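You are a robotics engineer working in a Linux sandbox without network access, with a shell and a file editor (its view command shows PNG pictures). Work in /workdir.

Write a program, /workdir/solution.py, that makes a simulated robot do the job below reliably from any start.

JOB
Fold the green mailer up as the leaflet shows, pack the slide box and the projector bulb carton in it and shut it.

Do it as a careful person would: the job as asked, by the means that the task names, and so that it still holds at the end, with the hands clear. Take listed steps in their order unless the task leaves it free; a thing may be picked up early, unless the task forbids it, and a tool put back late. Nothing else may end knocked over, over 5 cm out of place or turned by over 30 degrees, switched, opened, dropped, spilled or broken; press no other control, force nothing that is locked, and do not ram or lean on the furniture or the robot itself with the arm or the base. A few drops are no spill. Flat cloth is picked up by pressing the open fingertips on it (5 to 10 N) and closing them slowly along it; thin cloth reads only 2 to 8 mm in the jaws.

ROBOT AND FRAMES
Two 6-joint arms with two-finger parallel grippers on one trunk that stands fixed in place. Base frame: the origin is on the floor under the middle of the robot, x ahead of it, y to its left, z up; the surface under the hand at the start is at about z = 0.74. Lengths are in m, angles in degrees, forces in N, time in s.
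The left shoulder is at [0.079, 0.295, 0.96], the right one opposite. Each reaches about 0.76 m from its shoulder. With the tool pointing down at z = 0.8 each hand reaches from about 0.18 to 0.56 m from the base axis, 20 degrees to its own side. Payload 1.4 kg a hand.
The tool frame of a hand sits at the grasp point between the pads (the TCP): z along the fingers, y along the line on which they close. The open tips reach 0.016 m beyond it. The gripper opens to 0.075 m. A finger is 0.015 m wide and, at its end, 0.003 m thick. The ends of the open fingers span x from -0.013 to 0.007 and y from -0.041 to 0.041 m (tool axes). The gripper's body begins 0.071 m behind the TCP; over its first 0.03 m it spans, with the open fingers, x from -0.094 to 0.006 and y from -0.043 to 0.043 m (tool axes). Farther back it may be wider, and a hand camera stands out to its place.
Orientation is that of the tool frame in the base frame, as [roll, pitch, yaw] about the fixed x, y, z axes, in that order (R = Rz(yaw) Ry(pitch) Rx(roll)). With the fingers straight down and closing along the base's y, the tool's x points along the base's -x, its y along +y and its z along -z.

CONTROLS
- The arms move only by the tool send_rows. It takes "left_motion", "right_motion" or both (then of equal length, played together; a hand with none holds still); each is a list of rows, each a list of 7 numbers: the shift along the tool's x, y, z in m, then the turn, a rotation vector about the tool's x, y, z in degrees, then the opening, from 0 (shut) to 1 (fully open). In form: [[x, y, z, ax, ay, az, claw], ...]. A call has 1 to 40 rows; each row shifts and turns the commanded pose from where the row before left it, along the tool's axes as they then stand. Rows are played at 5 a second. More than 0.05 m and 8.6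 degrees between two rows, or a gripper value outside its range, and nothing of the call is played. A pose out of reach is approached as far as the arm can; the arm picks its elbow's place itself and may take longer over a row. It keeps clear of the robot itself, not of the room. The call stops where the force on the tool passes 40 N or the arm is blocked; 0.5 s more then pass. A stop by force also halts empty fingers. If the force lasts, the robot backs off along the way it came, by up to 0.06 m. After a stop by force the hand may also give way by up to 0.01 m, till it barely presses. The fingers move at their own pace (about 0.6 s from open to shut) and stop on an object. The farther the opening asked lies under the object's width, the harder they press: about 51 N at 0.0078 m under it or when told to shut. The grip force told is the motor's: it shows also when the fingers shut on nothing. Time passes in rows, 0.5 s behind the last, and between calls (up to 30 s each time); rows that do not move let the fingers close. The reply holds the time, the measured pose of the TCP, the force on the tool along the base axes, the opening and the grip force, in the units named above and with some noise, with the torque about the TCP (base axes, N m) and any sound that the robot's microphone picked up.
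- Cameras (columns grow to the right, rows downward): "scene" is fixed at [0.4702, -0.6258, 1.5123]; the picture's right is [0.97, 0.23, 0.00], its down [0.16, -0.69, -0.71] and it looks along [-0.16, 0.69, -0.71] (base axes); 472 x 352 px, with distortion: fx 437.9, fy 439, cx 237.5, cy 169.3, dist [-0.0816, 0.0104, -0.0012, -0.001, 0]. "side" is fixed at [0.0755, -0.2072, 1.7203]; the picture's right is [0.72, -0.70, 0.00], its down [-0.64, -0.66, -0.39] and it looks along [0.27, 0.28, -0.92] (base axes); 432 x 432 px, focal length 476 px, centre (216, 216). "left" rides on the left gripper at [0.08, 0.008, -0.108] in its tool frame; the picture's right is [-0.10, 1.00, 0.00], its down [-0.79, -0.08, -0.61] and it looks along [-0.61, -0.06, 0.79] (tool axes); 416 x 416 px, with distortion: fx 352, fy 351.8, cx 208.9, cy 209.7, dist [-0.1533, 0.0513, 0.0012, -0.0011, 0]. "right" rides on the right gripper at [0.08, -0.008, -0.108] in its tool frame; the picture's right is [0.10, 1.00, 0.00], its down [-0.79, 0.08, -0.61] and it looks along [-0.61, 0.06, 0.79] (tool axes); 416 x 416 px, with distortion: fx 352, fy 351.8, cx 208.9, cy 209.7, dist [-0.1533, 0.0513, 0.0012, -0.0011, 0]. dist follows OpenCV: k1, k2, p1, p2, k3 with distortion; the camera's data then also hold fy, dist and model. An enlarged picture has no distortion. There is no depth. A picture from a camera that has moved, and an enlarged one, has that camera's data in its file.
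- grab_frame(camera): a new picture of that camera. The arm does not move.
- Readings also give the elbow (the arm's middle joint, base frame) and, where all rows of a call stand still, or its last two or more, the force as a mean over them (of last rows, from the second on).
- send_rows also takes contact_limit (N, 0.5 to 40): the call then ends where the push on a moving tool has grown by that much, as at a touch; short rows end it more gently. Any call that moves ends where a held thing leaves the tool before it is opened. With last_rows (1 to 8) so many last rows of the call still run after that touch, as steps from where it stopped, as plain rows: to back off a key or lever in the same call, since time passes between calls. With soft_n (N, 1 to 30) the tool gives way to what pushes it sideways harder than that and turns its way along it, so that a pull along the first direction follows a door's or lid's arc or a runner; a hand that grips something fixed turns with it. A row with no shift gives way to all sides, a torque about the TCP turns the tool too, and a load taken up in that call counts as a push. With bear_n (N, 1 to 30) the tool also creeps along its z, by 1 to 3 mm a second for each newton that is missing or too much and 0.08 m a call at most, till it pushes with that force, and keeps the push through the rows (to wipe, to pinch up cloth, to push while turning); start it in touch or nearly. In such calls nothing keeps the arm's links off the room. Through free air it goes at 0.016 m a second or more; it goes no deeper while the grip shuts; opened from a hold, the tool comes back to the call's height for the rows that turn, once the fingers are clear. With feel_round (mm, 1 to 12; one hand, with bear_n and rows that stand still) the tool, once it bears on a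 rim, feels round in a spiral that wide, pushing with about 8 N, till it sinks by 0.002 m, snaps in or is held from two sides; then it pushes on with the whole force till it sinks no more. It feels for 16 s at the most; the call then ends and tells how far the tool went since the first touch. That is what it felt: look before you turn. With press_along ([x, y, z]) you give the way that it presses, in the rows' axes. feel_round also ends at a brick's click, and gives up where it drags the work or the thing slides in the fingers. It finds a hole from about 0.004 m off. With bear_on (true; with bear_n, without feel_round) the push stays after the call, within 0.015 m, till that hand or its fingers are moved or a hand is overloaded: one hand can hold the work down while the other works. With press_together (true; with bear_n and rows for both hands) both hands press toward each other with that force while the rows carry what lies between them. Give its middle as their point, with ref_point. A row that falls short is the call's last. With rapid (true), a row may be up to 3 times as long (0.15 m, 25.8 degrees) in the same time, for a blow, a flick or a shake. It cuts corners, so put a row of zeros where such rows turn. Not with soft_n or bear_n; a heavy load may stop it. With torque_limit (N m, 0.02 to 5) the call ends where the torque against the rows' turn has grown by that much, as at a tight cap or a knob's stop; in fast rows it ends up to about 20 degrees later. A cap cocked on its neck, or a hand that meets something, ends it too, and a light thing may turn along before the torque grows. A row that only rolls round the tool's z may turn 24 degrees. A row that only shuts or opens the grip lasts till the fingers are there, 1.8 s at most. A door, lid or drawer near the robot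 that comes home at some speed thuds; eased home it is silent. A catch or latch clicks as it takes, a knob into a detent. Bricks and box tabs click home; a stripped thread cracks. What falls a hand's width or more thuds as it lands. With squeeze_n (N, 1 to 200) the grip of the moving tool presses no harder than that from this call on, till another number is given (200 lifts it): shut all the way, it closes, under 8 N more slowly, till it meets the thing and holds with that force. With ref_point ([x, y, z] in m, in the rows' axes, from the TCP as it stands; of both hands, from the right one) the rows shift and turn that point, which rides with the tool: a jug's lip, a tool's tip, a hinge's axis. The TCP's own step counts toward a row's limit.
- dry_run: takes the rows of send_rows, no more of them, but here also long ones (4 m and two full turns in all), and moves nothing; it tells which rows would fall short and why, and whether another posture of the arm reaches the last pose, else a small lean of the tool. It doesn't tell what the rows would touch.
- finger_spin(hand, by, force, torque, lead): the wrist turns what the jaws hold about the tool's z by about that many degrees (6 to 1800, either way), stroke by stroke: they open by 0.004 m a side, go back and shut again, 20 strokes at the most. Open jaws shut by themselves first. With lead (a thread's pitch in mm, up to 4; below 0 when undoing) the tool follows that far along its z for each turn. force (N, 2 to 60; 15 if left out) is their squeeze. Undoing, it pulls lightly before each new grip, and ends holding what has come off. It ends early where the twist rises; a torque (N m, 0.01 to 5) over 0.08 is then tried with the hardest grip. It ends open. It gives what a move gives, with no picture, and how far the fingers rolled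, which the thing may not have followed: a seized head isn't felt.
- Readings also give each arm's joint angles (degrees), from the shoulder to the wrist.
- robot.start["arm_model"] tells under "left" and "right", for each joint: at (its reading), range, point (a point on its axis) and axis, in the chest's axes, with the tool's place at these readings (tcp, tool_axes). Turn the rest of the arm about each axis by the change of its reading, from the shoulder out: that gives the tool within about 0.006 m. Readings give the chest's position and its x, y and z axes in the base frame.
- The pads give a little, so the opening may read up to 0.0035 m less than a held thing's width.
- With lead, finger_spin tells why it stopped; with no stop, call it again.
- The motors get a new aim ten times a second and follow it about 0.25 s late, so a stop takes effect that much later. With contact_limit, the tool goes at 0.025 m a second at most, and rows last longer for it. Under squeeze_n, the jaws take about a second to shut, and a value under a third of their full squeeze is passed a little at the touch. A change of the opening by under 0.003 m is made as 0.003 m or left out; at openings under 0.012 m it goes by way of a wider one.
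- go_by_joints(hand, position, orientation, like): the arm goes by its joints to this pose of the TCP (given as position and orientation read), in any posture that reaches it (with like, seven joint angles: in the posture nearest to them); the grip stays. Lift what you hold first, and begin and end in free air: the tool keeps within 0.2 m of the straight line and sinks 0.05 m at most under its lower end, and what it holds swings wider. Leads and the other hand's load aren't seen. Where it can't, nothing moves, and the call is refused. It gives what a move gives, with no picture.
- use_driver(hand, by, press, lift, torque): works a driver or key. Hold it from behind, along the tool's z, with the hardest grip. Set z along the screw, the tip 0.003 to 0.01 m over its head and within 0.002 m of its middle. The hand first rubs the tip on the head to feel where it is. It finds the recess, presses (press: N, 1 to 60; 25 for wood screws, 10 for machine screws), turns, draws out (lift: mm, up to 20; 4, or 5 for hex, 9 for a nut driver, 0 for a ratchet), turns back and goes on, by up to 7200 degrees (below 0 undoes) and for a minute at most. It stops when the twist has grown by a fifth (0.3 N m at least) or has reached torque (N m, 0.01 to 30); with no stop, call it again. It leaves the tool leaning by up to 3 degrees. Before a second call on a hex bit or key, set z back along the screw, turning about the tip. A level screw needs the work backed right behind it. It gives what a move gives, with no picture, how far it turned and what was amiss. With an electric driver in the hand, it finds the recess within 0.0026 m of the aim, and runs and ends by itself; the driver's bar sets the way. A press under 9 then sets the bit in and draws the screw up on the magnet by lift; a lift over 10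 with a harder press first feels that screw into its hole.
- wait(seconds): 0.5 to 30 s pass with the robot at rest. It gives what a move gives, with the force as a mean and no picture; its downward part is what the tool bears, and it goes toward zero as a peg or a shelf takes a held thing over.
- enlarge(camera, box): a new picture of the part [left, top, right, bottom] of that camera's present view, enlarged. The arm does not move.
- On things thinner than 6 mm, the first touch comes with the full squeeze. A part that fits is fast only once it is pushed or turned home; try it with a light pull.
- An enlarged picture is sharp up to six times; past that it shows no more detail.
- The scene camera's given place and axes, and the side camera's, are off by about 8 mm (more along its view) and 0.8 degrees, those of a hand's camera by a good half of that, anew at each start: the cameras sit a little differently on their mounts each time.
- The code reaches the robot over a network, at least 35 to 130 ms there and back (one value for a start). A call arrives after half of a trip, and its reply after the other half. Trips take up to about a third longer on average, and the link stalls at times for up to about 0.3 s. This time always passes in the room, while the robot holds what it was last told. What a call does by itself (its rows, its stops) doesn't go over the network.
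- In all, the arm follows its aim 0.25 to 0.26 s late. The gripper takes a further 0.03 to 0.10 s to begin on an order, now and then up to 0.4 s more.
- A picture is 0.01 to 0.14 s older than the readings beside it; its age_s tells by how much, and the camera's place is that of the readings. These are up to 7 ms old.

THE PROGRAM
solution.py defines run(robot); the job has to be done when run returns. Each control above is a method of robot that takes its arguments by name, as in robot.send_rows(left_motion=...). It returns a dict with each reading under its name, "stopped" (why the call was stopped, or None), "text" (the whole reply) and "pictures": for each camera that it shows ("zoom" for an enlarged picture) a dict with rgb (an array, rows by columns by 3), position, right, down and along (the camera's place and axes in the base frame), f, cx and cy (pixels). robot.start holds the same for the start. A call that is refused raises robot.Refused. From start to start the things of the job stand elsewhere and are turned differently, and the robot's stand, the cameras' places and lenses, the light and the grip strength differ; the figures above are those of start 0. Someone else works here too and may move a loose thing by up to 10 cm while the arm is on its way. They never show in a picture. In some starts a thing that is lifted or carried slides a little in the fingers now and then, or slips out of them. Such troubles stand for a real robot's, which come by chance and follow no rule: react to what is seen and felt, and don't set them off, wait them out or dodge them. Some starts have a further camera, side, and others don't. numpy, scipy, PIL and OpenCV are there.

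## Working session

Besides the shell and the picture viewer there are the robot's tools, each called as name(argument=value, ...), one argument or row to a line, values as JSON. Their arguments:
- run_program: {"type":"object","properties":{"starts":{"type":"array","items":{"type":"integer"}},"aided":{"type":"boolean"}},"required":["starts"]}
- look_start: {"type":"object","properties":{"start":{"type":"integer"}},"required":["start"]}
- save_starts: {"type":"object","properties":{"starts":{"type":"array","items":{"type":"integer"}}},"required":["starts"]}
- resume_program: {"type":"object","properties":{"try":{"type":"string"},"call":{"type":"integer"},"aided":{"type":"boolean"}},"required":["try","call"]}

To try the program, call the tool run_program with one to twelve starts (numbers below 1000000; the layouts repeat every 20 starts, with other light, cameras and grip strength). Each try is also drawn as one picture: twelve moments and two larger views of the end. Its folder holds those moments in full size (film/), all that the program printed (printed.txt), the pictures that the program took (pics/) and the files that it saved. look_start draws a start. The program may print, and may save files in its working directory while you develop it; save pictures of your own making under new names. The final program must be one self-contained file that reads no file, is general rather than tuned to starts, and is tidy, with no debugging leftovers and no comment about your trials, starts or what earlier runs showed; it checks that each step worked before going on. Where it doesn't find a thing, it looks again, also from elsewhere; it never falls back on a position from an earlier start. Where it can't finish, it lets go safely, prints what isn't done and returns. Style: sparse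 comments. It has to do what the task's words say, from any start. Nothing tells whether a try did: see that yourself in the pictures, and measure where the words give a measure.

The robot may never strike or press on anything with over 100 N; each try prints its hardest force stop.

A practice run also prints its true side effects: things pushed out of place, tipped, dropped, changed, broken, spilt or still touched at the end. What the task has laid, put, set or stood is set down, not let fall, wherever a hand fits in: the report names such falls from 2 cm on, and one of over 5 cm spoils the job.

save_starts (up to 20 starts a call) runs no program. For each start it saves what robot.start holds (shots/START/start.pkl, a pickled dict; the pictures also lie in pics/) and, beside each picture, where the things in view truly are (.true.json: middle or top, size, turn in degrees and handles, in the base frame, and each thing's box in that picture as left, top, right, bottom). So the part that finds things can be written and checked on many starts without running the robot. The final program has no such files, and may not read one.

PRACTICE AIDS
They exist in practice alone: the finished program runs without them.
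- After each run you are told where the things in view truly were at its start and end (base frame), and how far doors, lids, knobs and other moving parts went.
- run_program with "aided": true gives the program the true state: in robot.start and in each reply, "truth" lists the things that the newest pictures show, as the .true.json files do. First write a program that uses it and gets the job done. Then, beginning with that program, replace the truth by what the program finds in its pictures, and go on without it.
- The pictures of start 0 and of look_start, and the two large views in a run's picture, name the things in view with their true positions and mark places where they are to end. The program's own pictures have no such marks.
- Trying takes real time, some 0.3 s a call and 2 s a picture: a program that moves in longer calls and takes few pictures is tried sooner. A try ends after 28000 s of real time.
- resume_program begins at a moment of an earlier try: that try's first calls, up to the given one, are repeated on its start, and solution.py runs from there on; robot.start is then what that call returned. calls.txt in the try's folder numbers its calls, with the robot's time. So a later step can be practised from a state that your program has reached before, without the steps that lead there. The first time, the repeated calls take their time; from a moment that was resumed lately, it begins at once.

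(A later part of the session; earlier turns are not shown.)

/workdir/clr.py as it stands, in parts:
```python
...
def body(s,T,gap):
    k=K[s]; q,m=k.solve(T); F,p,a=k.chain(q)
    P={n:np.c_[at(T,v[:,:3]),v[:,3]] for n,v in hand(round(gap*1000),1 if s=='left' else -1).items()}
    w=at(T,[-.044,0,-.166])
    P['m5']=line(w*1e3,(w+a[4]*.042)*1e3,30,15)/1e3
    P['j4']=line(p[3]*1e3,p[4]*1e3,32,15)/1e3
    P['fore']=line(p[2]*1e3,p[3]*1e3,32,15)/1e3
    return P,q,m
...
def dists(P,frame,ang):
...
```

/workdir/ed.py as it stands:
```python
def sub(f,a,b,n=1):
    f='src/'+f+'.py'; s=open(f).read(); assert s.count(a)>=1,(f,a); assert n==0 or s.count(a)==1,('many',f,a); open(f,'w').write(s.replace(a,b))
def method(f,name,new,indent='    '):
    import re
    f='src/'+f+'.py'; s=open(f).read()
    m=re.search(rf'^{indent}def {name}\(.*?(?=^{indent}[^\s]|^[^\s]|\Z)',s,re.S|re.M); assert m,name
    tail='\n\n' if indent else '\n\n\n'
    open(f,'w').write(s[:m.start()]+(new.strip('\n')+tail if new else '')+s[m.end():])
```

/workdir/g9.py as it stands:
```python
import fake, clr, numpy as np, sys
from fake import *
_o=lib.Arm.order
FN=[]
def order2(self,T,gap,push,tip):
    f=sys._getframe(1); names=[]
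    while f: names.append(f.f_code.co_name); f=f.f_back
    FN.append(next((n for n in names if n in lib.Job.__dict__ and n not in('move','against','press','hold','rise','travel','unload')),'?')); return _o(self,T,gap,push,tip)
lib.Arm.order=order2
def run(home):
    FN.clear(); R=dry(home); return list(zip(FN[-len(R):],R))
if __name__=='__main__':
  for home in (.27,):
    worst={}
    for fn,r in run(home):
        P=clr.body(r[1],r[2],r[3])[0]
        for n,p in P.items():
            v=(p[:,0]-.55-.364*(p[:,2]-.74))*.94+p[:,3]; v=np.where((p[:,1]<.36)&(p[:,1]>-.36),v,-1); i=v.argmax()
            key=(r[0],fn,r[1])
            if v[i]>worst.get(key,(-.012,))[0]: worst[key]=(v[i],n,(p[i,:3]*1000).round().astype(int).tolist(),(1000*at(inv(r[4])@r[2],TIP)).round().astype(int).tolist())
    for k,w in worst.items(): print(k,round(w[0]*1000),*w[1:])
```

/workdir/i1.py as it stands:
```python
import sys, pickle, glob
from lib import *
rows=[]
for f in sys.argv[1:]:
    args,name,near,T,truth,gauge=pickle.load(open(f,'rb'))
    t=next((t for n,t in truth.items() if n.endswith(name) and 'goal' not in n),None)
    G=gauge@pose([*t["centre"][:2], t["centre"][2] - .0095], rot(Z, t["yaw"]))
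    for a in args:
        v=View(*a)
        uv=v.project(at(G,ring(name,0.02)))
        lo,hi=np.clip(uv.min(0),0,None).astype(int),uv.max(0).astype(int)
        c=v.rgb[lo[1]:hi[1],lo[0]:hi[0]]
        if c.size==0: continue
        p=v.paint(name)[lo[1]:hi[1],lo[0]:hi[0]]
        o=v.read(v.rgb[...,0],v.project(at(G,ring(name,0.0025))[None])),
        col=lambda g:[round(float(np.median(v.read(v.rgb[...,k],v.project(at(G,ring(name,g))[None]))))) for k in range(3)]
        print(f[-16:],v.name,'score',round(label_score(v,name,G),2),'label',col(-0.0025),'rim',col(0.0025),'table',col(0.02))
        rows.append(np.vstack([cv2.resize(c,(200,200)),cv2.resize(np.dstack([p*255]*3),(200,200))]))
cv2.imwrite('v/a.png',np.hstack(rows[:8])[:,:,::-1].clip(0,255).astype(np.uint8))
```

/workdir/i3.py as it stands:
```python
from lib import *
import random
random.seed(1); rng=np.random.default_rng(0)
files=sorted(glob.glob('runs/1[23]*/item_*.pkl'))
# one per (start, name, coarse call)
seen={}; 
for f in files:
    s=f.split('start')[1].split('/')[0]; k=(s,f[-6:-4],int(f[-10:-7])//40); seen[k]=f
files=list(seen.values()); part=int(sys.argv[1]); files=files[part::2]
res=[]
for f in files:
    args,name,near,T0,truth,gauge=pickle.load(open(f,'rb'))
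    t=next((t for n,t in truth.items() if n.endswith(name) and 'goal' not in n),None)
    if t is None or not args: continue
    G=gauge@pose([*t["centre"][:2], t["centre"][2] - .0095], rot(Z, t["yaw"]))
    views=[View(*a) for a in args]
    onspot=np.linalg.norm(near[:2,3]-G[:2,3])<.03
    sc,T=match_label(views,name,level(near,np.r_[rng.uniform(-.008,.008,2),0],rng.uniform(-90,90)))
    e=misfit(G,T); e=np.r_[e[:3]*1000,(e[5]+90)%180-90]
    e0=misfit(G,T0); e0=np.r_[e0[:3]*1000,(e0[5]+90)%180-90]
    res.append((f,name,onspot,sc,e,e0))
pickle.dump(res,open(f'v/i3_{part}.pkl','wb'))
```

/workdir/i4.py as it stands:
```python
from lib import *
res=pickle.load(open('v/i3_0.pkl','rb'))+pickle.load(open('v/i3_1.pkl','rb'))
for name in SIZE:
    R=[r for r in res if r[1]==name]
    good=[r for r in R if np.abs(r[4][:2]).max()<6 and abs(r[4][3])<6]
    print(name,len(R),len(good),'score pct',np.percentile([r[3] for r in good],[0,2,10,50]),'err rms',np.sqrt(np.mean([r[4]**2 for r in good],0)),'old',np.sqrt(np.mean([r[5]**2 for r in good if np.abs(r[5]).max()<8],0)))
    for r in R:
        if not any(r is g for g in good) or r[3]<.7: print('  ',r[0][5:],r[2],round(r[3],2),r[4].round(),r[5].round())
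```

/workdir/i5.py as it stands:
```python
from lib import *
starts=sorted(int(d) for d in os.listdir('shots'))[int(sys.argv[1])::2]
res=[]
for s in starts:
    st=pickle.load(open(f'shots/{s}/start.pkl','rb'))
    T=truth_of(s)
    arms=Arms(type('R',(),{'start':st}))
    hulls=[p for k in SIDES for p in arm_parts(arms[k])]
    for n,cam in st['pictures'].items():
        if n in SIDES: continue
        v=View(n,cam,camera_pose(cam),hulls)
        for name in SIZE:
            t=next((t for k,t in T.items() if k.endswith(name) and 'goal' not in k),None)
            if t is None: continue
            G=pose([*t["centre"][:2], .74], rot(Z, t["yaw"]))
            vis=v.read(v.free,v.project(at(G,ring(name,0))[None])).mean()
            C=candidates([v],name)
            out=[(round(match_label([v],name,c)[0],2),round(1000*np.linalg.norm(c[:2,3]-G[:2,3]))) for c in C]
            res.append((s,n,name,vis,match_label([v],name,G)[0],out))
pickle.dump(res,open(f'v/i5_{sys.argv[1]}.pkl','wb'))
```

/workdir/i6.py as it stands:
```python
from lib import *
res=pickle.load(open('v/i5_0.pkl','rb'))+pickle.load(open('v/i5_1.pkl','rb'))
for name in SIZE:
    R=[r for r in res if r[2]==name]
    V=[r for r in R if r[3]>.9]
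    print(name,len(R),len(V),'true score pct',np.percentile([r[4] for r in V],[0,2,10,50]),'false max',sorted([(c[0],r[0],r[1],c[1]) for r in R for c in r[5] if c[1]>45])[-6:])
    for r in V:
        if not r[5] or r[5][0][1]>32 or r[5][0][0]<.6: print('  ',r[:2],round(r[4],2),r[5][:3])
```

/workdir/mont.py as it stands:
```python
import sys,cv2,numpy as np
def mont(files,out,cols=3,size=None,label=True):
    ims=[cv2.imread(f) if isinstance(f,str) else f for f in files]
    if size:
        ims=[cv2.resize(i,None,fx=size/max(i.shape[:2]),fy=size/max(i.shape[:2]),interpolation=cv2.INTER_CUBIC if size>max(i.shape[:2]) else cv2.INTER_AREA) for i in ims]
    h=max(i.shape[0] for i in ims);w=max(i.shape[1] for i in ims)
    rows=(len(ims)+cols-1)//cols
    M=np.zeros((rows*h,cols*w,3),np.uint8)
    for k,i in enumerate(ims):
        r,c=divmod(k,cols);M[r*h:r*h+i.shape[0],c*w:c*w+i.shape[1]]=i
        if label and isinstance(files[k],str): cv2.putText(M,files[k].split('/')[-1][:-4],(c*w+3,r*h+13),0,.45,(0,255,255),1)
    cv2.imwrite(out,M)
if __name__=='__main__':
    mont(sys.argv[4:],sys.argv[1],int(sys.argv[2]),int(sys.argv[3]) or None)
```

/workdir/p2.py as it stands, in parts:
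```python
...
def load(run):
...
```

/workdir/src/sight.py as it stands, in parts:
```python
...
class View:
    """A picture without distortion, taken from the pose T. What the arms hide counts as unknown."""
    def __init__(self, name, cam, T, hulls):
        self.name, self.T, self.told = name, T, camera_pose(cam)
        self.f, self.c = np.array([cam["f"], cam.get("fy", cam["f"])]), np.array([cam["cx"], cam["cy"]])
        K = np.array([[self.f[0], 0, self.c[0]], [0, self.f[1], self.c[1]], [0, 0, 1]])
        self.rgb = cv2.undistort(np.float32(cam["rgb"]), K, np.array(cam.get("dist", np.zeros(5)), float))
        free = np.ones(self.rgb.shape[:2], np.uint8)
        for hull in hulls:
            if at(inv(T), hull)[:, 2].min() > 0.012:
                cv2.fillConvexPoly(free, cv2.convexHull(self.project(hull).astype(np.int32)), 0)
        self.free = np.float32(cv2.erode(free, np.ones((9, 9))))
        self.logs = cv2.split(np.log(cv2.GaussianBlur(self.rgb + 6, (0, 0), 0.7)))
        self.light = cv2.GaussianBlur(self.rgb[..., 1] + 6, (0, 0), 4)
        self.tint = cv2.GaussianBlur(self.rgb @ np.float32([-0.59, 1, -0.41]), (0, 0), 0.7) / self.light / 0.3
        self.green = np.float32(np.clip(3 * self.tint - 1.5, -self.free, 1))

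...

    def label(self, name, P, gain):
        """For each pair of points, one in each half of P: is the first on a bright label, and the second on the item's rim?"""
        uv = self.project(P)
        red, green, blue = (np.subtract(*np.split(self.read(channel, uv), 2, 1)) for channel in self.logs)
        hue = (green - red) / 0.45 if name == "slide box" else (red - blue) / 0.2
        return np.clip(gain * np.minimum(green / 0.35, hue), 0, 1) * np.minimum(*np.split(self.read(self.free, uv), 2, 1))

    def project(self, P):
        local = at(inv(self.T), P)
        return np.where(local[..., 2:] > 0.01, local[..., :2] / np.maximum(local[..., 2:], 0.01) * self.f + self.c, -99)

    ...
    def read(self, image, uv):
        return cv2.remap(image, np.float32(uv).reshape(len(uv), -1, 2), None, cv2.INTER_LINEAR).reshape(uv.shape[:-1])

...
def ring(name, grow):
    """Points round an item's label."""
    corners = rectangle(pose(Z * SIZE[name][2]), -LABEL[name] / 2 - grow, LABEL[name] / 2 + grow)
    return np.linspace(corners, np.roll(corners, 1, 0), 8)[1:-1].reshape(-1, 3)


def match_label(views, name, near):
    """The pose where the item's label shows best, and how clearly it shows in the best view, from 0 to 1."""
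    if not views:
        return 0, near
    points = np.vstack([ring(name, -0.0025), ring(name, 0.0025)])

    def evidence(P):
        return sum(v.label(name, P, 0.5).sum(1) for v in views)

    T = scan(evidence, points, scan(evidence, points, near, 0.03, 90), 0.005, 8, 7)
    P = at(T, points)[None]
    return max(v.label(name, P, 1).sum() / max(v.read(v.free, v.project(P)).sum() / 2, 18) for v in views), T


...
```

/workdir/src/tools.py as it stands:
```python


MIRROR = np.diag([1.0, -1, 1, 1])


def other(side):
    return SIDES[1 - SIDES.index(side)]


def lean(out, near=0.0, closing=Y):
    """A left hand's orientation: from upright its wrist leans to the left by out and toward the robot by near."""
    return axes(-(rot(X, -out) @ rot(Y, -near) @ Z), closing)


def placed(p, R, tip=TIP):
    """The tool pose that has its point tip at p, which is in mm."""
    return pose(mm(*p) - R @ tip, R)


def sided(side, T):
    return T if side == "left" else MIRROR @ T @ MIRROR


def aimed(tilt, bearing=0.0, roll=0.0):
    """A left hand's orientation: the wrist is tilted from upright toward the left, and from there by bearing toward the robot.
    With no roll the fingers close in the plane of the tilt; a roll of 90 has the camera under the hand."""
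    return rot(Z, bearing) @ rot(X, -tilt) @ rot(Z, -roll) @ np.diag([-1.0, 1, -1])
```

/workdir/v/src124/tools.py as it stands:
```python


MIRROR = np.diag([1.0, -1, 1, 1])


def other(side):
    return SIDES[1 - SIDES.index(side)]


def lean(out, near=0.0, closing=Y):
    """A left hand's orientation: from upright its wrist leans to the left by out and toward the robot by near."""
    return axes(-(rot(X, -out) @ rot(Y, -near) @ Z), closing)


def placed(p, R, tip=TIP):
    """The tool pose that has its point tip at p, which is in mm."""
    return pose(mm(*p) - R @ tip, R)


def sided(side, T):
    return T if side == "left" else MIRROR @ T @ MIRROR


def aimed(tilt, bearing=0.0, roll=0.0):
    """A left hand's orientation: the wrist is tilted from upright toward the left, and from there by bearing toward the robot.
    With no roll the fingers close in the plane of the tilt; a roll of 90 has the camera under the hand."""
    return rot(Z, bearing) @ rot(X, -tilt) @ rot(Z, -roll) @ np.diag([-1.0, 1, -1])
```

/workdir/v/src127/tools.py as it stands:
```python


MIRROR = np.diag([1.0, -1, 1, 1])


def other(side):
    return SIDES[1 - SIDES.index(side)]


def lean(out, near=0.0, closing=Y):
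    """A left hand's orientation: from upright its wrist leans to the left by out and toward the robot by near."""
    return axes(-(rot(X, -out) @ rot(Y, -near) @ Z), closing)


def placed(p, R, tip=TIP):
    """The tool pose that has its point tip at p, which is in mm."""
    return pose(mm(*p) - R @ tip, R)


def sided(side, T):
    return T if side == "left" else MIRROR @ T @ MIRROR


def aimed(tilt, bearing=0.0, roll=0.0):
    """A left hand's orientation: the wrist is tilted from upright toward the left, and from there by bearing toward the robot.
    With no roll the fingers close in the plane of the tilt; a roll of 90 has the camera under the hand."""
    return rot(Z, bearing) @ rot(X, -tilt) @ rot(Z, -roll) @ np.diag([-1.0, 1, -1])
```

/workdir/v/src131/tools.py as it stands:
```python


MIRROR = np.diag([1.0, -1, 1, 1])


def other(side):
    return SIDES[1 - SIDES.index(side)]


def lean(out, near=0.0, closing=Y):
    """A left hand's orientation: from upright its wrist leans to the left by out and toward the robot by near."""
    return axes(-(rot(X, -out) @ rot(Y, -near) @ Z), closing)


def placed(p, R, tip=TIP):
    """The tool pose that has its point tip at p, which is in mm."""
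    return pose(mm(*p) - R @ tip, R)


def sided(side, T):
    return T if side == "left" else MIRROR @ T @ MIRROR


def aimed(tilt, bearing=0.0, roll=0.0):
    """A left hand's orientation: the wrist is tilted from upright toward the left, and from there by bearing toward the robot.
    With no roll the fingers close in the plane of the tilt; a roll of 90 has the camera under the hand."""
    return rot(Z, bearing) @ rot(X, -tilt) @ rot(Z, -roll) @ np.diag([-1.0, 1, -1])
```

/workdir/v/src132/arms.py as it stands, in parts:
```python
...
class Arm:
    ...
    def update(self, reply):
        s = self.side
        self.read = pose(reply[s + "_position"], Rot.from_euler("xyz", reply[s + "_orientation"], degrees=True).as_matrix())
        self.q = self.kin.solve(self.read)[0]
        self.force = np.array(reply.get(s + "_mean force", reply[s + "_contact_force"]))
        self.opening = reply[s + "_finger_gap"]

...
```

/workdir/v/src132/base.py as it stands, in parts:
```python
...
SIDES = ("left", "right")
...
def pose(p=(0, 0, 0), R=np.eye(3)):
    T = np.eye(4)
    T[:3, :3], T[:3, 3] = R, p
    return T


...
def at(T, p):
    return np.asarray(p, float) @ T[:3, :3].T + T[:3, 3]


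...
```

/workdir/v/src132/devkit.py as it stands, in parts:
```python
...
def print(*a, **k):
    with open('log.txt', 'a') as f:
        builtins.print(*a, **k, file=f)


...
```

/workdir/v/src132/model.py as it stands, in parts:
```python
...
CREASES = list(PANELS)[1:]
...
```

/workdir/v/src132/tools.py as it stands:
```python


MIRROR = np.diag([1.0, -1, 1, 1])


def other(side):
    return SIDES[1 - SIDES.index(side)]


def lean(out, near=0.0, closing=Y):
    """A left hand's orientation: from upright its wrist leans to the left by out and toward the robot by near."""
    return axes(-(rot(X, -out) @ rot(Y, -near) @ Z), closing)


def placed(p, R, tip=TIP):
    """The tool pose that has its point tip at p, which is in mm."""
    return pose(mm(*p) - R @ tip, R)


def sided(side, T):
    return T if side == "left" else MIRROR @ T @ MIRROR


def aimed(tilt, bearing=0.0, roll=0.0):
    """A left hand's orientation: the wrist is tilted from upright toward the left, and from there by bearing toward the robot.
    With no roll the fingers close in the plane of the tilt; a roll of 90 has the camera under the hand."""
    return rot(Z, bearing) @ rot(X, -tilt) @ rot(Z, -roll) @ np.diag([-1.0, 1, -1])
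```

```bash
cd /workdir && python3 - <<'E'
from ed import *
method('sight','label','''
    def label(self, name, P, gain):
        """For each pair of points, one in each half of P: is the first on a pale label, and the second on the item's rim?"""
        inner, outer = np.split(self.project(P), 2, 1)
        red, green, blue = (self.read(channel, inner) - self.read(channel, outer) for channel in self.logs)
        hue = (green - red) / 0.45 if name == "slide box" else (red - blue) / 0.2
        return np.clip(gain * np.minimum(green / 0.35, hue), 0, 1) * self.read(self.pale, inner) * self.read(self.free, outer)
''')
sub('sight','''        self.green = np''','''        self.pale = self.free * np.clip(2 - 2.5 * np.abs(self.tint), 0, 1)
        self.green = np''')
sub('sight','near, 0.03, 90), 0.005','near, 0.045, 90, 15), 0.005')
E
sed -i 's/round(label_score(v,name,G),2)/0/' i1.py; sed -i 's/out=\[(round(match_label(\[v\],name,c)\[0\],2)/out=[(round(float(match_label([v],name,c)[0]),2)/' i5.py
grep -B2 -A3 "@113 " runs/132_start20/log.txt;  python3 i1.py runs/132_start20/item_113_bu.pkl runs/124_start19/item_554_bu.pkl | tail -1
(python3 i3.py 0 & python3 i3.py 1; wait); python3 i4.py; (python3 i5.py 0 & python3 i5.py 1; wait); python3 i6.py | grep -v '^  '
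```

```text
put l [188 297 9] e [-2 0 -2] g53.6 
 @110 item slide 1.00 [469 298 740] [4 -2 1 0]
 @113 item bulb  0.33 [432 -205 740] [-28 -41 -0 -28]
 @125 item bulb  0.56 [405 -281 740] [-2 -1 1 -0]
 @128 item bulb  0.87 [405 -279 740] [-1 -3 1 1]
picked r [122 -281 9] e [-2 2 -3] g38.9 
/item_554_bu.pkl side score 0 label [171, 158, 127] rim [58, 67, 84] table [102, 79, 59]
slide box 98 98 score pct [0.83 0.88 0.94 1.  ] err rms [1.72 1.36 0.5  0.73] old [1.7  1.31 0.5  0.79]
bulb carton 108 104 score pct [0.78 0.9  0.96 1.  ] err rms [1.66 1.27 0.5  0.87] old [1.62 1.32 0.5  0.77]
   124_start19/item_554_bu.pkl True 0.86 [-9.  8. 22. -1.] [-8.  8. 22. -1.]
   126_start16/item_438_bu.pkl False 0.25 [  79. -283.   22.   48.] [  81. -262.   22.   48.]
   132_start20/item_113_bu.pkl False 0.69 [-11. -40.  -0.  -1.] [-28. -41.  -0. -28.]
   132_start28/item_145_bu.pkl False 0.48 [-22.  -1.   1.   0.] [-51.  55.   1. -81.]
slide box 160 123 true score pct [0.06 0.11 0.28 0.75] false max [(0.3, 1, 'scene', 279), (0.3, 50, 'side', 472), (0.3, 52, 'side', 396), (0.33, 11, 'scene', 58), (0.36, 43, 'side', 426), (0.37, 18, 'scene', 93)]
bulb carton 160 105 true score pct [0.26 0.3  0.49 0.76] false max [(0.27, 28, 'scene', 409), (0.27, 45, 'side', 429), (0.31, 102, 'side', 457), (0.48, 118, 'scene', 1029), (0.55, 31, 'scene', 51), (0.61, 17, 'scene', 50)]
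```

```bash
cd /workdir && cat > i7.py <<'E'
from lib import *
rows=[]
for f in sys.argv[1:]:
    args,name,near,T0,truth,gauge=pickle.load(open(f,'rb'))
    views=[View(*a) for a in args]
    sc,T=match_label(views,name,near)
    for v in views:
        im=v.rgb.clip(0,255).astype(np.uint8)[:,:,::-1].copy()
        for g,c in ((-.0025,(0,0,255)),(.0025,(0,255,0))):
            for q in v.project(at(T,ring(name,g))): cv2.circle(im,tuple(q.round().astype(int).tolist()),2,c,-1)
        P=at(T,np.vstack([ring(name,-.0025),ring(name,.0025)]))[None]
        print(v.name,v.label(name,P,1).round(1))
        rows.append(cv2.resize(im,(330,330)))
cv2.imwrite('v/a.png',np.hstack(rows[:6]))
E
python3 i7.py runs/132_start20/item_113_bu.pkl
```

```text
scene [[0.  0.  1.  0.6 1.  0.  1.  0.  1.  0.  1.  0.  1.  0.  1.  0.  1.  0.  1.  0.  0.7 0.  1.  1. ]]
right [[0.  0.  0.  0.  0.  0.  0.  0.  0.6 0.  0.  0.  0.  0.  0.  0.  0.  0.  0.  0.  0.  0.  0.  0. ]]
```

View /workdir/v/a.png

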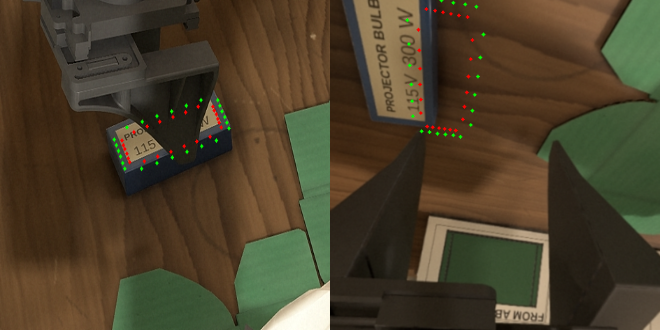

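```bash
cd /workdir && python3 - <<'E'
from ed import *
sub('sight','''    return np.linspace(corners, np.roll(corners, 1, 0), 8)[1:-1].reshape(-1, 3)''','''    return np.vstack([np.linspace(a, b, n + 2)[1:-1] for a, b, n in zip(corners, np.roll(corners, -1, 0), (8, 4, 8, 4))])''')
E
(python3 i3.py 0 & python3 i3.py 1; wait); python3 i4.py; for d in runs/13[12]_start*; do echo "## $d $(grep -o ' tu=[0-9/?]*' $d/log.txt | head -2 | tr -d '\n')"; sed -n '/== lid_flaps/,$p' $d/log.txt | grep -v "^== \|^lid 15\|^lid 30\|^lid 52" | head -8 | sed 's/ Rin=[0-9/?]*//; s/lay_lid//; s/ l \[[-0-9 ]*\]//' | tr '\n' '|' | tr -s ' ' | cut -c1-330; echo; done
```

```text
slide box 98 98 score pct [0.83 0.89 0.97 1.  ] err rms [1.75 1.33 0.5  0.67] old [1.7  1.31 0.5  0.79]
bulb carton 108 104 score pct [0.84 0.91 0.97 1.  ] err rms [1.64 1.26 0.5  0.88] old [1.62 1.32 0.5  0.77]
   124_start19/item_554_bu.pkl True 0.94 [-10.   8.  22.   1.] [-8.  8. 22. -1.]
   126_start16/item_438_bu.pkl False 0.27 [ 101. -273.   22.  -42.] [  81. -262.   22.   48.]
   132_start20/item_113_bu.pkl False 0.28 [-16. -23.  -0.  32.] [-28. -41.  -0. -28.]
   132_start28/item_145_bu.pkl False 0.66 [-18.  -1.   1.   0.] [-51.  55.   1. -81.]
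## runs/131_start1  tu=59 tu=102/108
 @518 [364 4] 1 li=3 tu=102/108|lid 45 e [-3 1 -6] g44.9 |lid 59 e [-0 1 7] g48.1 |lid 67 e [-1 2 -1] g48.5 | @528 [368 5] 1 li=73 tu=106/103| @533 shut [362 7] 1 li=85 tu=90/94|lid e [1 3 -0] g75.0 | @542 shut [360 11] 3 li=88? tu=90?|

## runs/131_start11  tu=60 tu=102
 @556 [367 5] 0 li=1 tu=102|lid 45 e [-1 0 -3] g45.3 |lid 59 e [-2 2 -6] g49.5 |lid 67 e [-3 2 -4] g48.8 | @566 [369 5] 0 li=76| @570 shut [366 7] 1 li=86 tu=90/92|lid e [3 0 -2] g74.7 | @579 shut [367 7] 1 li=89? tu=90?|

## runs/131_start15  tu=59 tu=102/108
 @513 [369 8] 1 li=2 tu=102/108|lid 45 e [-1 -2 -0] g43.4 |lid 59 e [-0 -2 -2] g47.9 |lid 67 e [-0 -0 -5] g51.4 | @521 [371 10] 2 li=75| @524 shut [370 9] 1 li=85 tu=90/94|lid e [5 2 -2] g74.5 | @532 shut [370 9] 1 li=89? tu=90?|

## runs/131_start16 

## runs/131_start19  tu=43 tu=49
 @577 [366 -0] 0 li=2 tu=102/105|lid 45 e [-2 0 -3] g43.7 |lid 59 e [-3 2 -5] g50.3 |lid 67 e [-4 2 -6] g49.9 | @587 [367 1] 0 li=76| @592 shut [365 1] 0 li=88 tu=90/93|lid e [2 -0 -2] g74.5 | @600 shut [365 5] 0 li=89 tu=90?|

## runs/131_start4  tu=60 tu=102/107
 @506 [363 7] 0 li=1 tu=102/107|lid 45 e [-2 -2 -1] g43.6 |lid 59 e [-4 -2 -5] g48.2 |lid 67 e [-4 -1 -2] g51.1 | @514 [365 9] 0 E[-0 4 1] li=74 tu=106/102| @517 shut [361 6] 0 li=85 tu=90/94|lid e [5 3 -0] g74.9 | @525 shut [362 7] 0 li=88? tu=90?|

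## runs/131_start6  tu=60 tu=102/108
 @621 [370 2] 0 li=3 tu=102/108|lid 45 e [-2 2 -5] g43.5 |lid 59 e [-5 2 -7] g48.1 |lid 67 e [-5 3 -3] g50.9 | @630 [369 4] 0 li=77 tu=106/101| @634 shut [369 3] 0 li=88 tu=90|lid e [3 1 -1] g75.0 | @642 shut [369 5] 0 li=90?|

## runs/131_start9  tu=58 tu=102
 @545 [364 5] -0 li=4 tu=102|lid 45 e [-2 2 0] g43.2 |lid 59 e [-2 2 -2] g47.8 |lid 67 e [-3 2 -4] g48.9 | @554 [363 5] -0 ba=90 li=72 tu=106/112| @558 shut [359 7] 1 li=76 tu=90/101|lid e [4 -0 -2] g74.8 | @567 shut [356 9] 1 li=88? tu=90?|

## runs/132_start10  tu=60 tu=102
 @525 [361 -1] 0 li=3 tu=102|lid 45 e [-1 -1 -2] g45.0 |lid 59 e [-5 -1 -6] g49.3 |lid 67 e [-4 0 -4] g49.0 | @534 [363 1] 0 li=76| @537 shut [361 2] 1 li=88 tu=90|lid e [1 0 -1] g75.0 | @546 shut [361 5] 1 li=88?|

## runs/132_start16  tu=56 tu=102
 @519 [360 6] -0 li=4 tu=102|lid 45 e [-1 1 -1] g43.4 |lid 59 e [-1 2 -1] g47.6 |lid 67 e [-1 2 -2] g48.9 | @527 [361 10] 1 E[-2 5 1] li=73 tu=106/110| @530 shut [355 8] 2 li=79 tu=90/99|lid e [2 5 -1] g74.9 | @538 shut [351 10] 3 li=88? tu=90?|

## runs/132_start20  tu=60 tu=102
 @573 [368 -5] -2 li=3 tu=102|lid 45 e [-4 -0 -2] g43.7 |lid 59 e [-6 1 -2] g49.2 |lid 67 e [-9 2 -2] g48.5 | @583 [370 -4] -3 fr=89 li=76 tu=106/90| @588 shut [369 -4] -3 li=86 tu=90/62|lid e [1 -1 3] g75.1 | @596 shut [368 -1] -2 s0.5 li=53? tu=90?|

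## runs/132_start22  tu=60 tu=102/109
 @514 [369 6] -0 E[-1 5 -0] li=4 tu=102/109|lid 45 e [-0 -2 -4] g43.8 |lid 59 e [-1 -1 -8] g50.6 |lid 67 e [-1 -1 -6] g50.2 | @523 [372 3] -0 li=77 tu=106| @527 shut [375 4] -0 li=90 tu=90|lid e [-0 1 -1] g74.8 | @534 shut [375 3] 0 li=90?|

## runs/132_start23  tu=61 tu=102/112
 @545 [365 -2] -0 li=3 tu=102/112|lid 45 e [-2 2 -3] g45.4 |lid 59 e [-5 2 -9] g49.9 |lid 67 e [-4 2 -7] g49.6 | @554 [365 1] -0 li=77 tu=106| @558 shut [366 -3] -0 li=88 tu=90|lid e [0 3 -1] g74.6 | @567 shut [367 -1] -1 li=90?|

## runs/132_start25  tu=59 tu=102/105
 @521 [363 3] 1 li=4 tu=102/105|lid 45 e [-1 1 0] g43.7 |lid 59 e [-0 1 -1] g48.4 |lid 67 e [-2 1 -4] g48.4 | @531 [363 4] 1 li=74 tu=106/111| @536 shut [360 5] 1 li=83 tu=90/96|lid e [3 0 -1] g75.0 | @545 shut [359 6] 2 li=89? tu=90?|

## runs/132_start27  tu=60 tu=102/106
 @571 [365 5] 1 li=2 tu=102/106|lid 45 e [-0 -3 1] g43.5 |lid 59 e [0 0 -4] g48.0 |lid 67 e [-1 1 -4] g51.0 | @580 [368 7] 1 li=75| @583 shut [364 8] 2 li=84 tu=90/93|lid e [4 1 -1] g75.0 | @592 shut [365 10] 2 li=89? tu=90?|

## runs/132_start28 

## runs/132_start32  tu=60 tu=102/108
 @550 [365 5] 0 li=3 tu=102/108|lid 45 e [-1 2 -4] g39.3 |lid 59 e [2 2 7] g48.4 |lid 67 e [1 3 3] g49.0 | @559 [369 5] -0 li=67| @564 shut [365 7] 1 li=80 tu=90/99|lid e [5 3 -1] g75.0 | @573 shut [366 7] 1 li=90? tu=90?|

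## runs/132_start37  tu=60 tu=102/107
 @575 [371 -0] -0 li=4 tu=102/107|lid 45 e [-1 -1 -5] g45.1 |lid 59 e [-4 0 -8] g49.6 |lid 67 e [-3 1 -5] g49.0 | @584 [372 1] -1 li=77 tu=106/103| @588 shut [374 -1] -0 E[-0 -4 0] li=90 tu=90|lid e [-1 1 -2] g74.7 | @597 shut [373 2] -1 li=90?|
```

```bash
cd /workdir && cat g10.py; cat clr.py | head -40; grep -B3 -A3 STOP runs/132_start37/log.txt | cut -c1-200; grep -c prop_back runs/13[12]*/log.txt | cut -c6- | tr '\n' ' '
```

```text
from g9 import *
def check(R,stages):
    worst={}
    for fn,r in R:
        if r[0] not in stages: continue
        P=clr.body(r[1],r[2],r[3])[0]; key=(r[0],fn,r[1][0]); w=worst.setdefault(key,[(-1,),(1,),99,0])
        for n,p in P.items():
            v=(p[:,0]-.55-.364*(p[:,2]-.74))*.94+p[:,3]; v=np.where(np.abs(p[:,1])<.36,v,-1)
            w[0]=max(w[0],(v.max(),n))
            d=np.maximum(np.array([-1,-1,.80])-p[:,:3],p[:,:3]-[.16,1,.89]); w[1]=min(w[1],((np.linalg.norm(np.maximum(d,0),axis=1)-p[:,3]).min(),n))
        w[2]=min(w[2],r[6]); w[3]=max(w[3],r[7])
    for k,w in worst.items():
        if w[0][0]>-.01 or w[1][0]<.025 or w[2]<8: print(' ',*k,f'leaf {w[0][0]*1000:.0f} {w[0][1]} plate {w[1][0]*1000:.0f} {w[1][1]} spare {w[2]:.0f} lean {w[3]:.0f}')
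if __name__=='__main__':
  for x in map(float,sys.argv[1:]):
    print(x)
    check(run(.27),('front_wall','ears','left_wall','right_wall','pack','lid_flaps','close'))
import pickle
for f in ('base','model','arms'): exec(open(f'/workdir/src/{f}.py').read())
from scipy.spatial.distance import cdist
st=pickle.load(open('/workdir/shots/18/start.pkl','rb'))
K={s:Kin(st['arm_model'][s],np.array(st['chest position'])) for s in SIDES}
def line(a,b,r,step=8):
    a,b=np.array(a,float),np.array(b,float); n=max(2,int(np.linalg.norm(b-a)/step)+1)
    return np.c_[np.linspace(a,b,n),np.full(n,r)]
import functools
@functools.lru_cache(None)
def hand(gap,sign):
    P={}; f=[]; t0=[]
    for z,x0 in ((15,-5),(10,-11),(4,-17),(-3,-24),(-11,-32),(-20,-41),(-30,-52),(-40,-66),(-52,-96)):
        r=(2.5+.28*(16-z))/2
        for s in (1,-1): (t0 if z>5 else f).append(line([6-r,s*(gap/2+r),z],[x0+r,s*(gap/2+r),z],r))
    P['tip']=np.vstack(t0); P['finger']=np.vstack(f)
    w=max(44,gap/2+27)
    P['rail']=np.vstack([line([-91,y,z],[-1,y,z],7,10) for y in np.linspace(-37,37,7) for z in (-67,-81)]+[line([-91,s*(w-5),-65],[-1,s*(w-5),-65],5,10) for s in (1,-1)])
    P['box']=line([-85,-5,-97],[-85,5,-97],12)
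    P['cyl']=line([-44,0,-100],[-44,0,-170],29,15)
    P['cam']=np.vstack([line([-15,0,-122],[80,8*sign,-122],6),line([88,8*sign,-121],[88,8*sign,-121],18)])
    return {k:v/1000 for k,v in P.items()}
def body(s,T,gap):
    k=K[s]; q,m=k.solve(T); F,p,a=k.chain(q)
    P={n:np.c_[at(T,v[:,:3]),v[:,3]] for n,v in hand(round(gap*1000),1 if s=='left' else -1).items()}
    w=at(T,[-.044,0,-.166])
    P['m5']=line(w*1e3,(w+a[4]*.042)*1e3,30,15)/1e3
    P['j4']=line(p[3]*1e3,p[4]*1e3,32,15)/1e3
    P['fore']=line(p[2]*1e3,p[3]*1e3,32,15)/1e3
    return P,q,m
def poly_d(Q,O):
    A,B=O,np.roll(O,-1,0); E=B-A; D=Q[:,None]-A
    t=np.clip((D*E).sum(2)/(E*E).sum(1),0,1); d=np.linalg.norm(D-t[...,None]*E,axis=2).min(1)
    c=((A[:,1]>Q[:,1:])!=(B[:,1]>Q[:,1:]))&(Q[:,:1]<A[:,0]+(Q[:,1:]-A[:,1])*E[:,0]/np.where(E[:,1]==0,1e-12,E[:,1]))
    return np.where(c.sum(1)%2,0,d)
def dists(P,frame,ang):
    out={}; names=list(P); S=np.vstack([P[n] for n in names]); idx=np.cumsum([0]+[len(P[n]) for n in names[:-1]])
    def put(k,d):
        for n,v in zip(names,np.minimum.reduceat(d-S[:,3],idx)): out[n,k]=v*1000
    for k,T in panel_poses(frame,ang).items():
pinched r [-65 -48 42] e [-2 -1 -1] g2.9 
 @356 pinch_front [384 -0] -1   fr=89
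 @362 bring [366 -2] -1   
STOP in row 13 (left hand): the arm was blocked; the commanded pose is now th move<prop_back<side_wall<left_wall l [83 148 39] F[3 2 -1] q[-3 64 83 38 15 -9]
drift
 @372 prop_back [367 -2] -0   ba=87
 @379 raise_flap [366 -2] -0   Lou=8 Lto=5 Lin=5
131_start1/log.txt:2 131_start11/log.txt:2 131_start15/log.txt:1 131_start16/log.txt:1 131_start19/log.txt:2 131_start4/log.txt:1 131_start6/log.txt:3 131_start9/log.txt:1 132_start10/log.txt:2 132_start16/log.txt:1 132_start20/log.txt:2 132_start22/log.txt:2 132_start23/log.txt:2 132_start25/log.txt:2 132_start27/log.txt:2 132_start28/log.txt:0 132_start32/log.txt:2 132_start37/log.txt:3 
```

```bash
cd /workdir && sed -n 40,70p clr.py; cat g9.py | head -30; cat > g13.py <<'E'
import numpy as np, clr
from clr import *
exec(open('src/tools.py').read())
def behind(end, degrees, r, v, off):
    c, s = np.cos(np.radians(degrees)), np.sin(np.radians(degrees))
    return np.array([end * (51.7 + r * c + off * s), v, r * s - off * c])
F=pose([.366,0,.7415])
for tilt,b,roll in ((76,1,0),(76,6,0),(76,12,0),(72,12,0),(70,8,-20),(70,8,20),(76,8,-25),(76,8,25)):
  for a,v,off in ((66,150,12),(66,69,10),(90,69,4)):
    T=F@placed(behind(1,a,48,v,off),aimed(tilt,b,roll))
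    P,q,m=body('left',T,0)
    leaf=max(((( p[:,0]-.55-.364*(p[:,2]-.74))*.94+p[:,3]).max(),n) for n,p in P.items())
    low=min(((p[:,2]-p[:,3]).min()-.74,n) for n,p in P.items())
    ang=dict.fromkeys(CREASES,0.); ang.update({'back':a,'front':89,**{f'{s} {w} ear':92 for s in SIDES for w in ('back','front')}})
    D=dists(P,F,ang); w=sorted((d,k) for k,d in D.items() if k[0]!='tip')[:2]
    print(tilt,b,roll,a,v,f'leaf {leaf[0]*1e3:.0f} {leaf[1]} low {low[0]*1e3:.0f} {low[1]} spare {m:.0f}',q.round(),[(round(d),k) for d,k in w])
E
python3 g13.py
```

```text
    for k,T in panel_poses(frame,ang).items():
        if abs(T[2,2]-1)<1e-6 and T[2,3]<.742: continue
        Q=at(inv(T),S[:,:3]); put(k,np.hypot(poly_d(Q[:,:2],PANELS[k][3]),Q[:,2])-HALF)
    put('table',S[:,2]-.743)
    d=np.maximum(np.array([-1,-1,.80])-S[:,:3],S[:,:3]-[.16,1,.89]); put('plate',np.linalg.norm(np.maximum(d,0),axis=1)+np.minimum(d.max(1),0))
    return out
def report(tag,frame,ang,hands,below=12,skip=('tip',)):
    B={}; s=tag
    for side,(T,gap) in hands.items():
        P,q,m=body(side,T,gap); B[side]=P; d=dists(P,frame,ang)
        s+=f" | {side[0]} q{q.round().astype(int).tolist()} sp{m:.0f} "+" ".join(f"{a}/{b.replace('left ','L').replace('right ','R')}:{v:.0f}" for (a,b),v in sorted(d.items(),key=lambda kv:kv[1]) if v<below and a not in skip)
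    if len(B)==2:
        d={(i,j):(cdist(a[:,:3],b[:,:3])-a[:,3:]-b[:,3]).min()*1000 for i,a in B['left'].items() for j,b in B['right'].items()}
        k=min(d,key=d.get); s+=f" | LR {k[0]}/{k[1]}:{d[k]:.0f}"
    print(s)
import fake, clr, numpy as np, sys
from fake import *
_o=lib.Arm.order
FN=[]
def order2(self,T,gap,push,tip):
    f=sys._getframe(1); names=[]
    while f: names.append(f.f_code.co_name); f=f.f_back
    FN.append(next((n for n in names if n in lib.Job.__dict__ and n not in('move','against','press','hold','rise','travel','unload')),'?')); return _o(self,T,gap,push,tip)
lib.Arm.order=order2
def run(home):
    FN.clear(); R=dry(home); return list(zip(FN[-len(R):],R))
if __name__=='__main__':
  for home in (.27,):
    worst={}
    for fn,r in run(home):
        P=clr.body(r[1],r[2],r[3])[0]
        for n,p in P.items():
            v=(p[:,0]-.55-.364*(p[:,2]-.74))*.94+p[:,3]; v=np.where((p[:,1]<.36)&(p[:,1]>-.36),v,-1); i=v.argmax()
            key=(r[0],fn,r[1])
            if v[i]>worst.get(key,(-.012,))[0]: worst[key]=(v[i],n,(p[i,:3]*1000).round().astype(int).tolist(),(1000*at(inv(r[4])@r[2],TIP)).round().astype(int).tolist())
    for k,w in worst.items(): print(k,round(w[0]*1000),*w[1:])
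76 1 0 66 150 leaf -13 rail low 17 rail spare 12 [ -4.  65.  82.  44.  14. -11.] [(14, ('rail', 'table')), (33, ('finger', 'table'))]
76 1 0 66 69 leaf -15 rail low 18 rail spare 14 [ 7. 59. 99. -8. 16. 31.] [(0, ('finger', 'back')), (0, ('finger', 'left back ear'))]
76 1 0 90 69 leaf -41 rail low 26 rail spare 14 [  8.  55. 107. -13.  16.  32.] [(-4, ('finger', 'back')), (-4, ('finger', 'left back ear'))]
76 6 0 66 150 leaf -21 rail low 17 rail spare 12 [-4. 59. 96. 18. 14.  7.] [(14, ('rail', 'table')), (33, ('finger', 'table'))]
76 6 0 66 69 leaf -23 rail low 18 rail spare 17 [  7.  58. 107. -27.  19.  44.] [(-1, ('finger', 'back')), (-1, ('finger', 'left back ear'))]
76 6 0 90 69 leaf -49 rail low 26 rail spare 17 [  7.  54. 115. -32.  19.  45.] [(-4, ('finger', 'back')), (-4, ('finger', 'left back ear'))]
76 12 0 66 150 leaf -31 rail low 17 rail spare 14 [ -5.  55. 109. -11.  16.  28.] [(14, ('rail', 'table')), (33, ('finger', 'table'))]
76 12 0 66 69 leaf -33 rail low 18 rail spare 22 [  7.  57. 115. -44.  24.  55.] [(-2, ('finger', 'back')), (-1, ('finger', 'left back ear'))]
76 12 0 90 69 leaf -59 rail low 26 rail spare 22 [  8.  53. 122. -49.  24.  56.] [(-4, ('finger', 'left back ear')), (-3, ('finger', 'back'))]
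72 12 0 66 150 leaf -33 rail low 23 rail spare 18 [ -4.  53. 108.  -4.  20.  24.] [(20, ('rail', 'table')), (35, ('finger', 'table'))]
72 12 0 66 69 leaf -35 rail low 24 rail spare 24 [  8.  54. 114. -34.  26.  49.] [(-2, ('finger', 'back')), (-1, ('finger', 'left back ear'))]
72 12 0 90 69 leaf -61 rail low 32 rail spare 25 [  8.  50. 121. -38.  27.  50.] [(-4, ('finger', 'left back ear')), (-3, ('finger', 'back'))]
70 8 -20 66 150 leaf -32 finger low -1 rail spare 18 [ -4.  57. 100.  13.  20.  31.] [(-4, ('rail', 'table')), (13, ('finger', 'table'))]
70 8 -20 66 69 leaf -34 finger low 0 rail spare 23 [  7.  56. 108. -20.  25.  58.] [(-3, ('rail', 'table')), (-1, ('finger', 'back'))]
70 8 -20 90 69 leaf -60 finger low 9 rail spare 23 [  8.  52. 116. -24.  25.  59.] [(-4, ('finger', 'left back ear')), (-4, ('finger', 'back'))]
70 8 20 66 150 leaf -30 rail low 29 rail spare 19 [ -3.  52. 102.  12.  21.  -5.] [(26, ('rail', 'table')), (31, ('cam', 'table'))]
70 8 20 66 69 leaf -32 rail low 30 rail spare 24 [  9.  51. 110. -18.  26.  21.] [(-3, ('rail', 'left wing')), (-2, ('finger', 'back'))]
70 8 20 90 69 leaf -58 rail low 38 rail spare 24 [  9.  46. 117. -23.  26.  22.] [(-4, ('finger', 'left back ear')), (-3, ('rail', 'left wing'))]
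76 8 -25 66 150 leaf -27 rail low -17 rail spare 12 [ -5.  61. 100.   8.  14.  37.] [(-20, ('rail', 'table')), (-1, ('finger', 'table'))]
76 8 -25 66 69 leaf -29 rail low -16 rail spare 18 [  7.  60. 110. -35.  20.  72.] [(-19, ('rail', 'table')), (0, ('finger', 'table'))]
76 8 -25 90 69 leaf -55 rail low -8 rail spare 18 [  7.  57. 117. -40.  20.  73.] [(-11, ('rail', 'table')), (-4, ('finger', 'left back ear'))]
76 8 25 66 150 leaf -30 rail low 12 cam spare 13 [ -4.  54. 103.   6.  15.  -8.] [(9, ('cam', 'table')), (18, ('rail', 'table'))]
76 8 25 66 69 leaf -32 rail low 13 cam spare 19 [  8.  54. 112. -33.  21.  24.] [(-1, ('finger', 'back')), (-1, ('finger', 'left back ear'))]
76 8 25 90 69 leaf -58 rail low 22 cam spare 19 [  8.  50. 120. -38.  21.  25.] [(-4, ('finger', 'left back ear')), (-3, ('finger', 'back'))]
```

```bash
cd /workdir && sed -i 's/^for tilt,b,roll in .*/for tilt,b,roll in ((76,1,0),(78,1,0),(78,7,0),(76,7,0),(74,7,0),(76,10,0)):/; s/((66,150,12),(66,69,10),(90,69,4))/((55,69,10),(66,69,10),(80,69,4),(90,69,4))/; s/if k\[0\]!=.tip.)\[:2\]/if "wing" in k[1])[:1]/' g13.py && python3 g13.py | cut -c1-130; grep -h -B1 "prop_back" runs/13[12]*/log.txt | grep -o "ba=[0-9/?]*" | tr '\n' ' '
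```

```text
76 1 0 55 69 leaf -6 rail low 12 rail spare 14 [ 7. 61. 96. -7. 16. 30.] [(4, ('rail', 'left wing'))]
76 1 0 66 69 leaf -15 rail low 18 rail spare 14 [ 7. 59. 99. -8. 16. 31.] [(5, ('rail', 'left wing'))]
76 1 0 80 69 leaf -33 rail low 25 rail spare 14 [  7.  56. 105. -11.  16.  31.] [(5, ('rail', 'left wing'))]
76 1 0 90 69 leaf -41 rail low 26 rail spare 14 [  8.  55. 107. -13.  16.  32.] [(5, ('rail', 'left wing'))]
78 1 0 55 69 leaf -5 rail low 9 rail spare 12 [  7.  62.  97. -12.  14.  33.] [(6, ('rail', 'left wing'))]
78 1 0 66 69 leaf -14 rail low 15 rail spare 12 [  7.  60. 100. -13.  14.  34.] [(8, ('rail', 'left wing'))]
78 1 0 80 69 leaf -32 rail low 22 rail spare 12 [  7.  57. 105. -16.  14.  35.] [(7, ('finger', 'left wing'))]
78 1 0 90 69 leaf -40 rail low 23 rail spare 13 [  7.  56. 108. -18.  15.  35.] [(8, ('finger', 'left wing'))]
78 7 0 55 69 leaf -15 rail low 9 rail spare 16 [  7.  61. 106. -35.  18.  49.] [(8, ('finger', 'left wing'))]
78 7 0 66 69 leaf -23 rail low 15 rail spare 16 [  7.  59. 109. -36.  18.  50.] [(9, ('rail', 'left wing'))]
78 7 0 80 69 leaf -41 rail low 22 rail spare 16 [  7.  56. 114. -39.  18.  50.] [(8, ('finger', 'left wing'))]
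78 7 0 90 69 leaf -49 rail low 23 rail spare 17 [  7.  55. 117. -41.  19.  51.] [(7, ('finger', 'left wing'))]
76 7 0 55 69 leaf -16 rail low 12 rail spare 18 [  7.  59. 106. -29.  20.  46.] [(7, ('finger', 'left wing'))]
76 7 0 66 69 leaf -24 rail low 18 rail spare 18 [  7.  57. 109. -30.  20.  46.] [(7, ('rail', 'left wing'))]
76 7 0 80 69 leaf -42 rail low 25 rail spare 18 [  7.  55. 114. -33.  20.  46.] [(6, ('rail', 'left wing'))]
76 7 0 90 69 leaf -50 rail low 26 rail spare 18 [  7.  54. 116. -35.  20.  47.] [(5, ('rail', 'left wing'))]
74 7 0 55 69 leaf -17 rail low 15 rail spare 19 [  7.  58. 106. -24.  21.  42.] [(6, ('finger', 'left wing'))]
74 7 0 66 69 leaf -26 rail low 21 rail spare 19 [  7.  56. 108. -25.  21.  43.] [(4, ('rail', 'left wing'))]
74 7 0 80 69 leaf -43 rail low 28 rail spare 19 [  8.  53. 113. -28.  21.  43.] [(4, ('rail', 'left wing'))]
74 7 0 90 69 leaf -52 rail low 29 rail spare 20 [  8.  52. 116. -29.  22.  44.] [(2, ('rail', 'left wing'))]
76 10 0 55 69 leaf -21 rail low 12 rail spare 20 [  7.  59. 110. -38.  22.  51.] [(8, ('finger', 'left wing'))]
76 10 0 66 69 leaf -30 rail low 18 rail spare 20 [  7.  57. 112. -39.  22.  52.] [(8, ('finger', 'left wing'))]
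76 10 0 80 69 leaf -47 rail low 25 rail spare 20 [  7.  54. 117. -42.  22.  52.] [(7, ('finger', 'left wing'))]
76 10 0 90 69 leaf -55 rail low 26 rail spare 20 [  7.  53. 120. -44.  22.  52.] [(6, ('rail', 'left wing'))]
ba=84 ba=90 ba=84 ba=91 ba=88 ba=87 ba=66 ba=84 ba=90 ba=89 ba=85 ba=92 ba=85 ba=84 ba=90 ba=87 ba=67 ba=84 ba=90 ba=84 ba=90 ba=85 ba=90 ba=84 ba=90 ba=84 ba=90 ba=84 ba=90 ba=87 ba=90 
```

```bash
cd /workdir && grep -B7 -A4 "prop_back.*ba=6" runs/13[12]*/log.txt | cut -c10-170
```

```text
(no output)
```

```bash
cd /workdir && grep -B1 "prop_back" runs/13[12]*/log.txt | grep "ba=6" | cut -c6-170; sed -n '/== ears/,/== right_wall/p' runs/132_start37/log.txt | cut -c1-130
```

```text
131_start19/log.txt- @328 bring [367 -1] 0   ba=66
132_start20/log.txt- @354 bring [363 -2] -0   ba=67
== ears 348 t=528
pinched r [-65 -48 42] e [-2 -1 -1] g2.9 
 @356 pinch_front [384 -0] -1   fr=89
 @362 bring [366 -2] -1   
STOP in row 13 (left hand): the arm was blocked; the commanded pose is now th move<prop_back<side_wall<left_wall l [83 148 39] F[3
drift
 @372 prop_back [367 -2] -0   ba=87
 @379 raise_flap [366 -2] -0   Lou=8 Lto=5 Lin=5
 @384 raise_flap [366 -3] -0   Lou=91 Lto=74 Lin=12
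drift
 @393 sweep_in [367 -4] -0   fr=86 Lto=84
in r [-10 26 40] e [1 2 3] g0.0 
in r [-10 45 18] e [-1 3 3] g0.0 
in r [-10 64 11] e [0 -8 -2] g0.0 
in r [-10 72 11] e [2 -4 0] g0.0 
in r [-10 72 11] e [0 2 3] g0.0 
in r [-10 72 11] e [-0 2 1] g0.0 
in r [-10 72 5] e [-1 2 1] g0.0 
in r [-10 72 5] e [0 4 2] g0.0 
 @404 clamp [369 -4] -0   Lfrea=98/89 Lbaea=96/89 Lto=81 Lin=95/101
 @410 prop_back [367 -6] 0   fr=90 ba=90
pressed l [-12 78 68] e [0 -3 2] g3.6 
out r [-12 10 80] e [-2 0 0] g0.0 
 @421 latch [368 -6] -0   Lou=89 Lin=93/98
== left_wall 422 t=615
pinched l [-53 48 44] e [-0 -1 -2] g2.7 
 @430 pinch_front [368 -9] -1   
 @438 raise_flap [367 -5] -0   Rou=5 Rto=5 Rin=5
 @443 raise_flap [368 -2] 0   Rou=92 Rto=68 Rin=12
 @452 sweep_in [369 -1] 0   Rto=84/87
in l [-10 -26 40] e [1 -2 1] g0.0 
in l [-10 -45 18] e [-1 -3 0] g0.0 
in l [-10 -64 11] e [-0 6 -5] g0.0 
in l [-10 -72 11] e [1 3 -1] g0.0 
in l [-10 -72 11] e [-0 -1 1] g0.0 
in l [-10 -72 11] e [-1 -1 0] g0.0 
in l [-10 -72 5] e [-1 -3 1] g0.0 
in l [-10 -72 5] e [0 -5 2] g0.0 
 @463 clamp [369 1] 1   Lto=86? Rfrea=98/90 Rbaea=95/90 Rto=81 Rin=95/100
pressed r [-12 -78 68] e [0 2 3] g3.7 
out l [-12 -10 80] e [-1 -2 -1] g0.0 
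 @473 latch [369 2] 1   Lto=86/82 Rou=89 Rto=86 Rin=93
== right_wall 474 t=673
```

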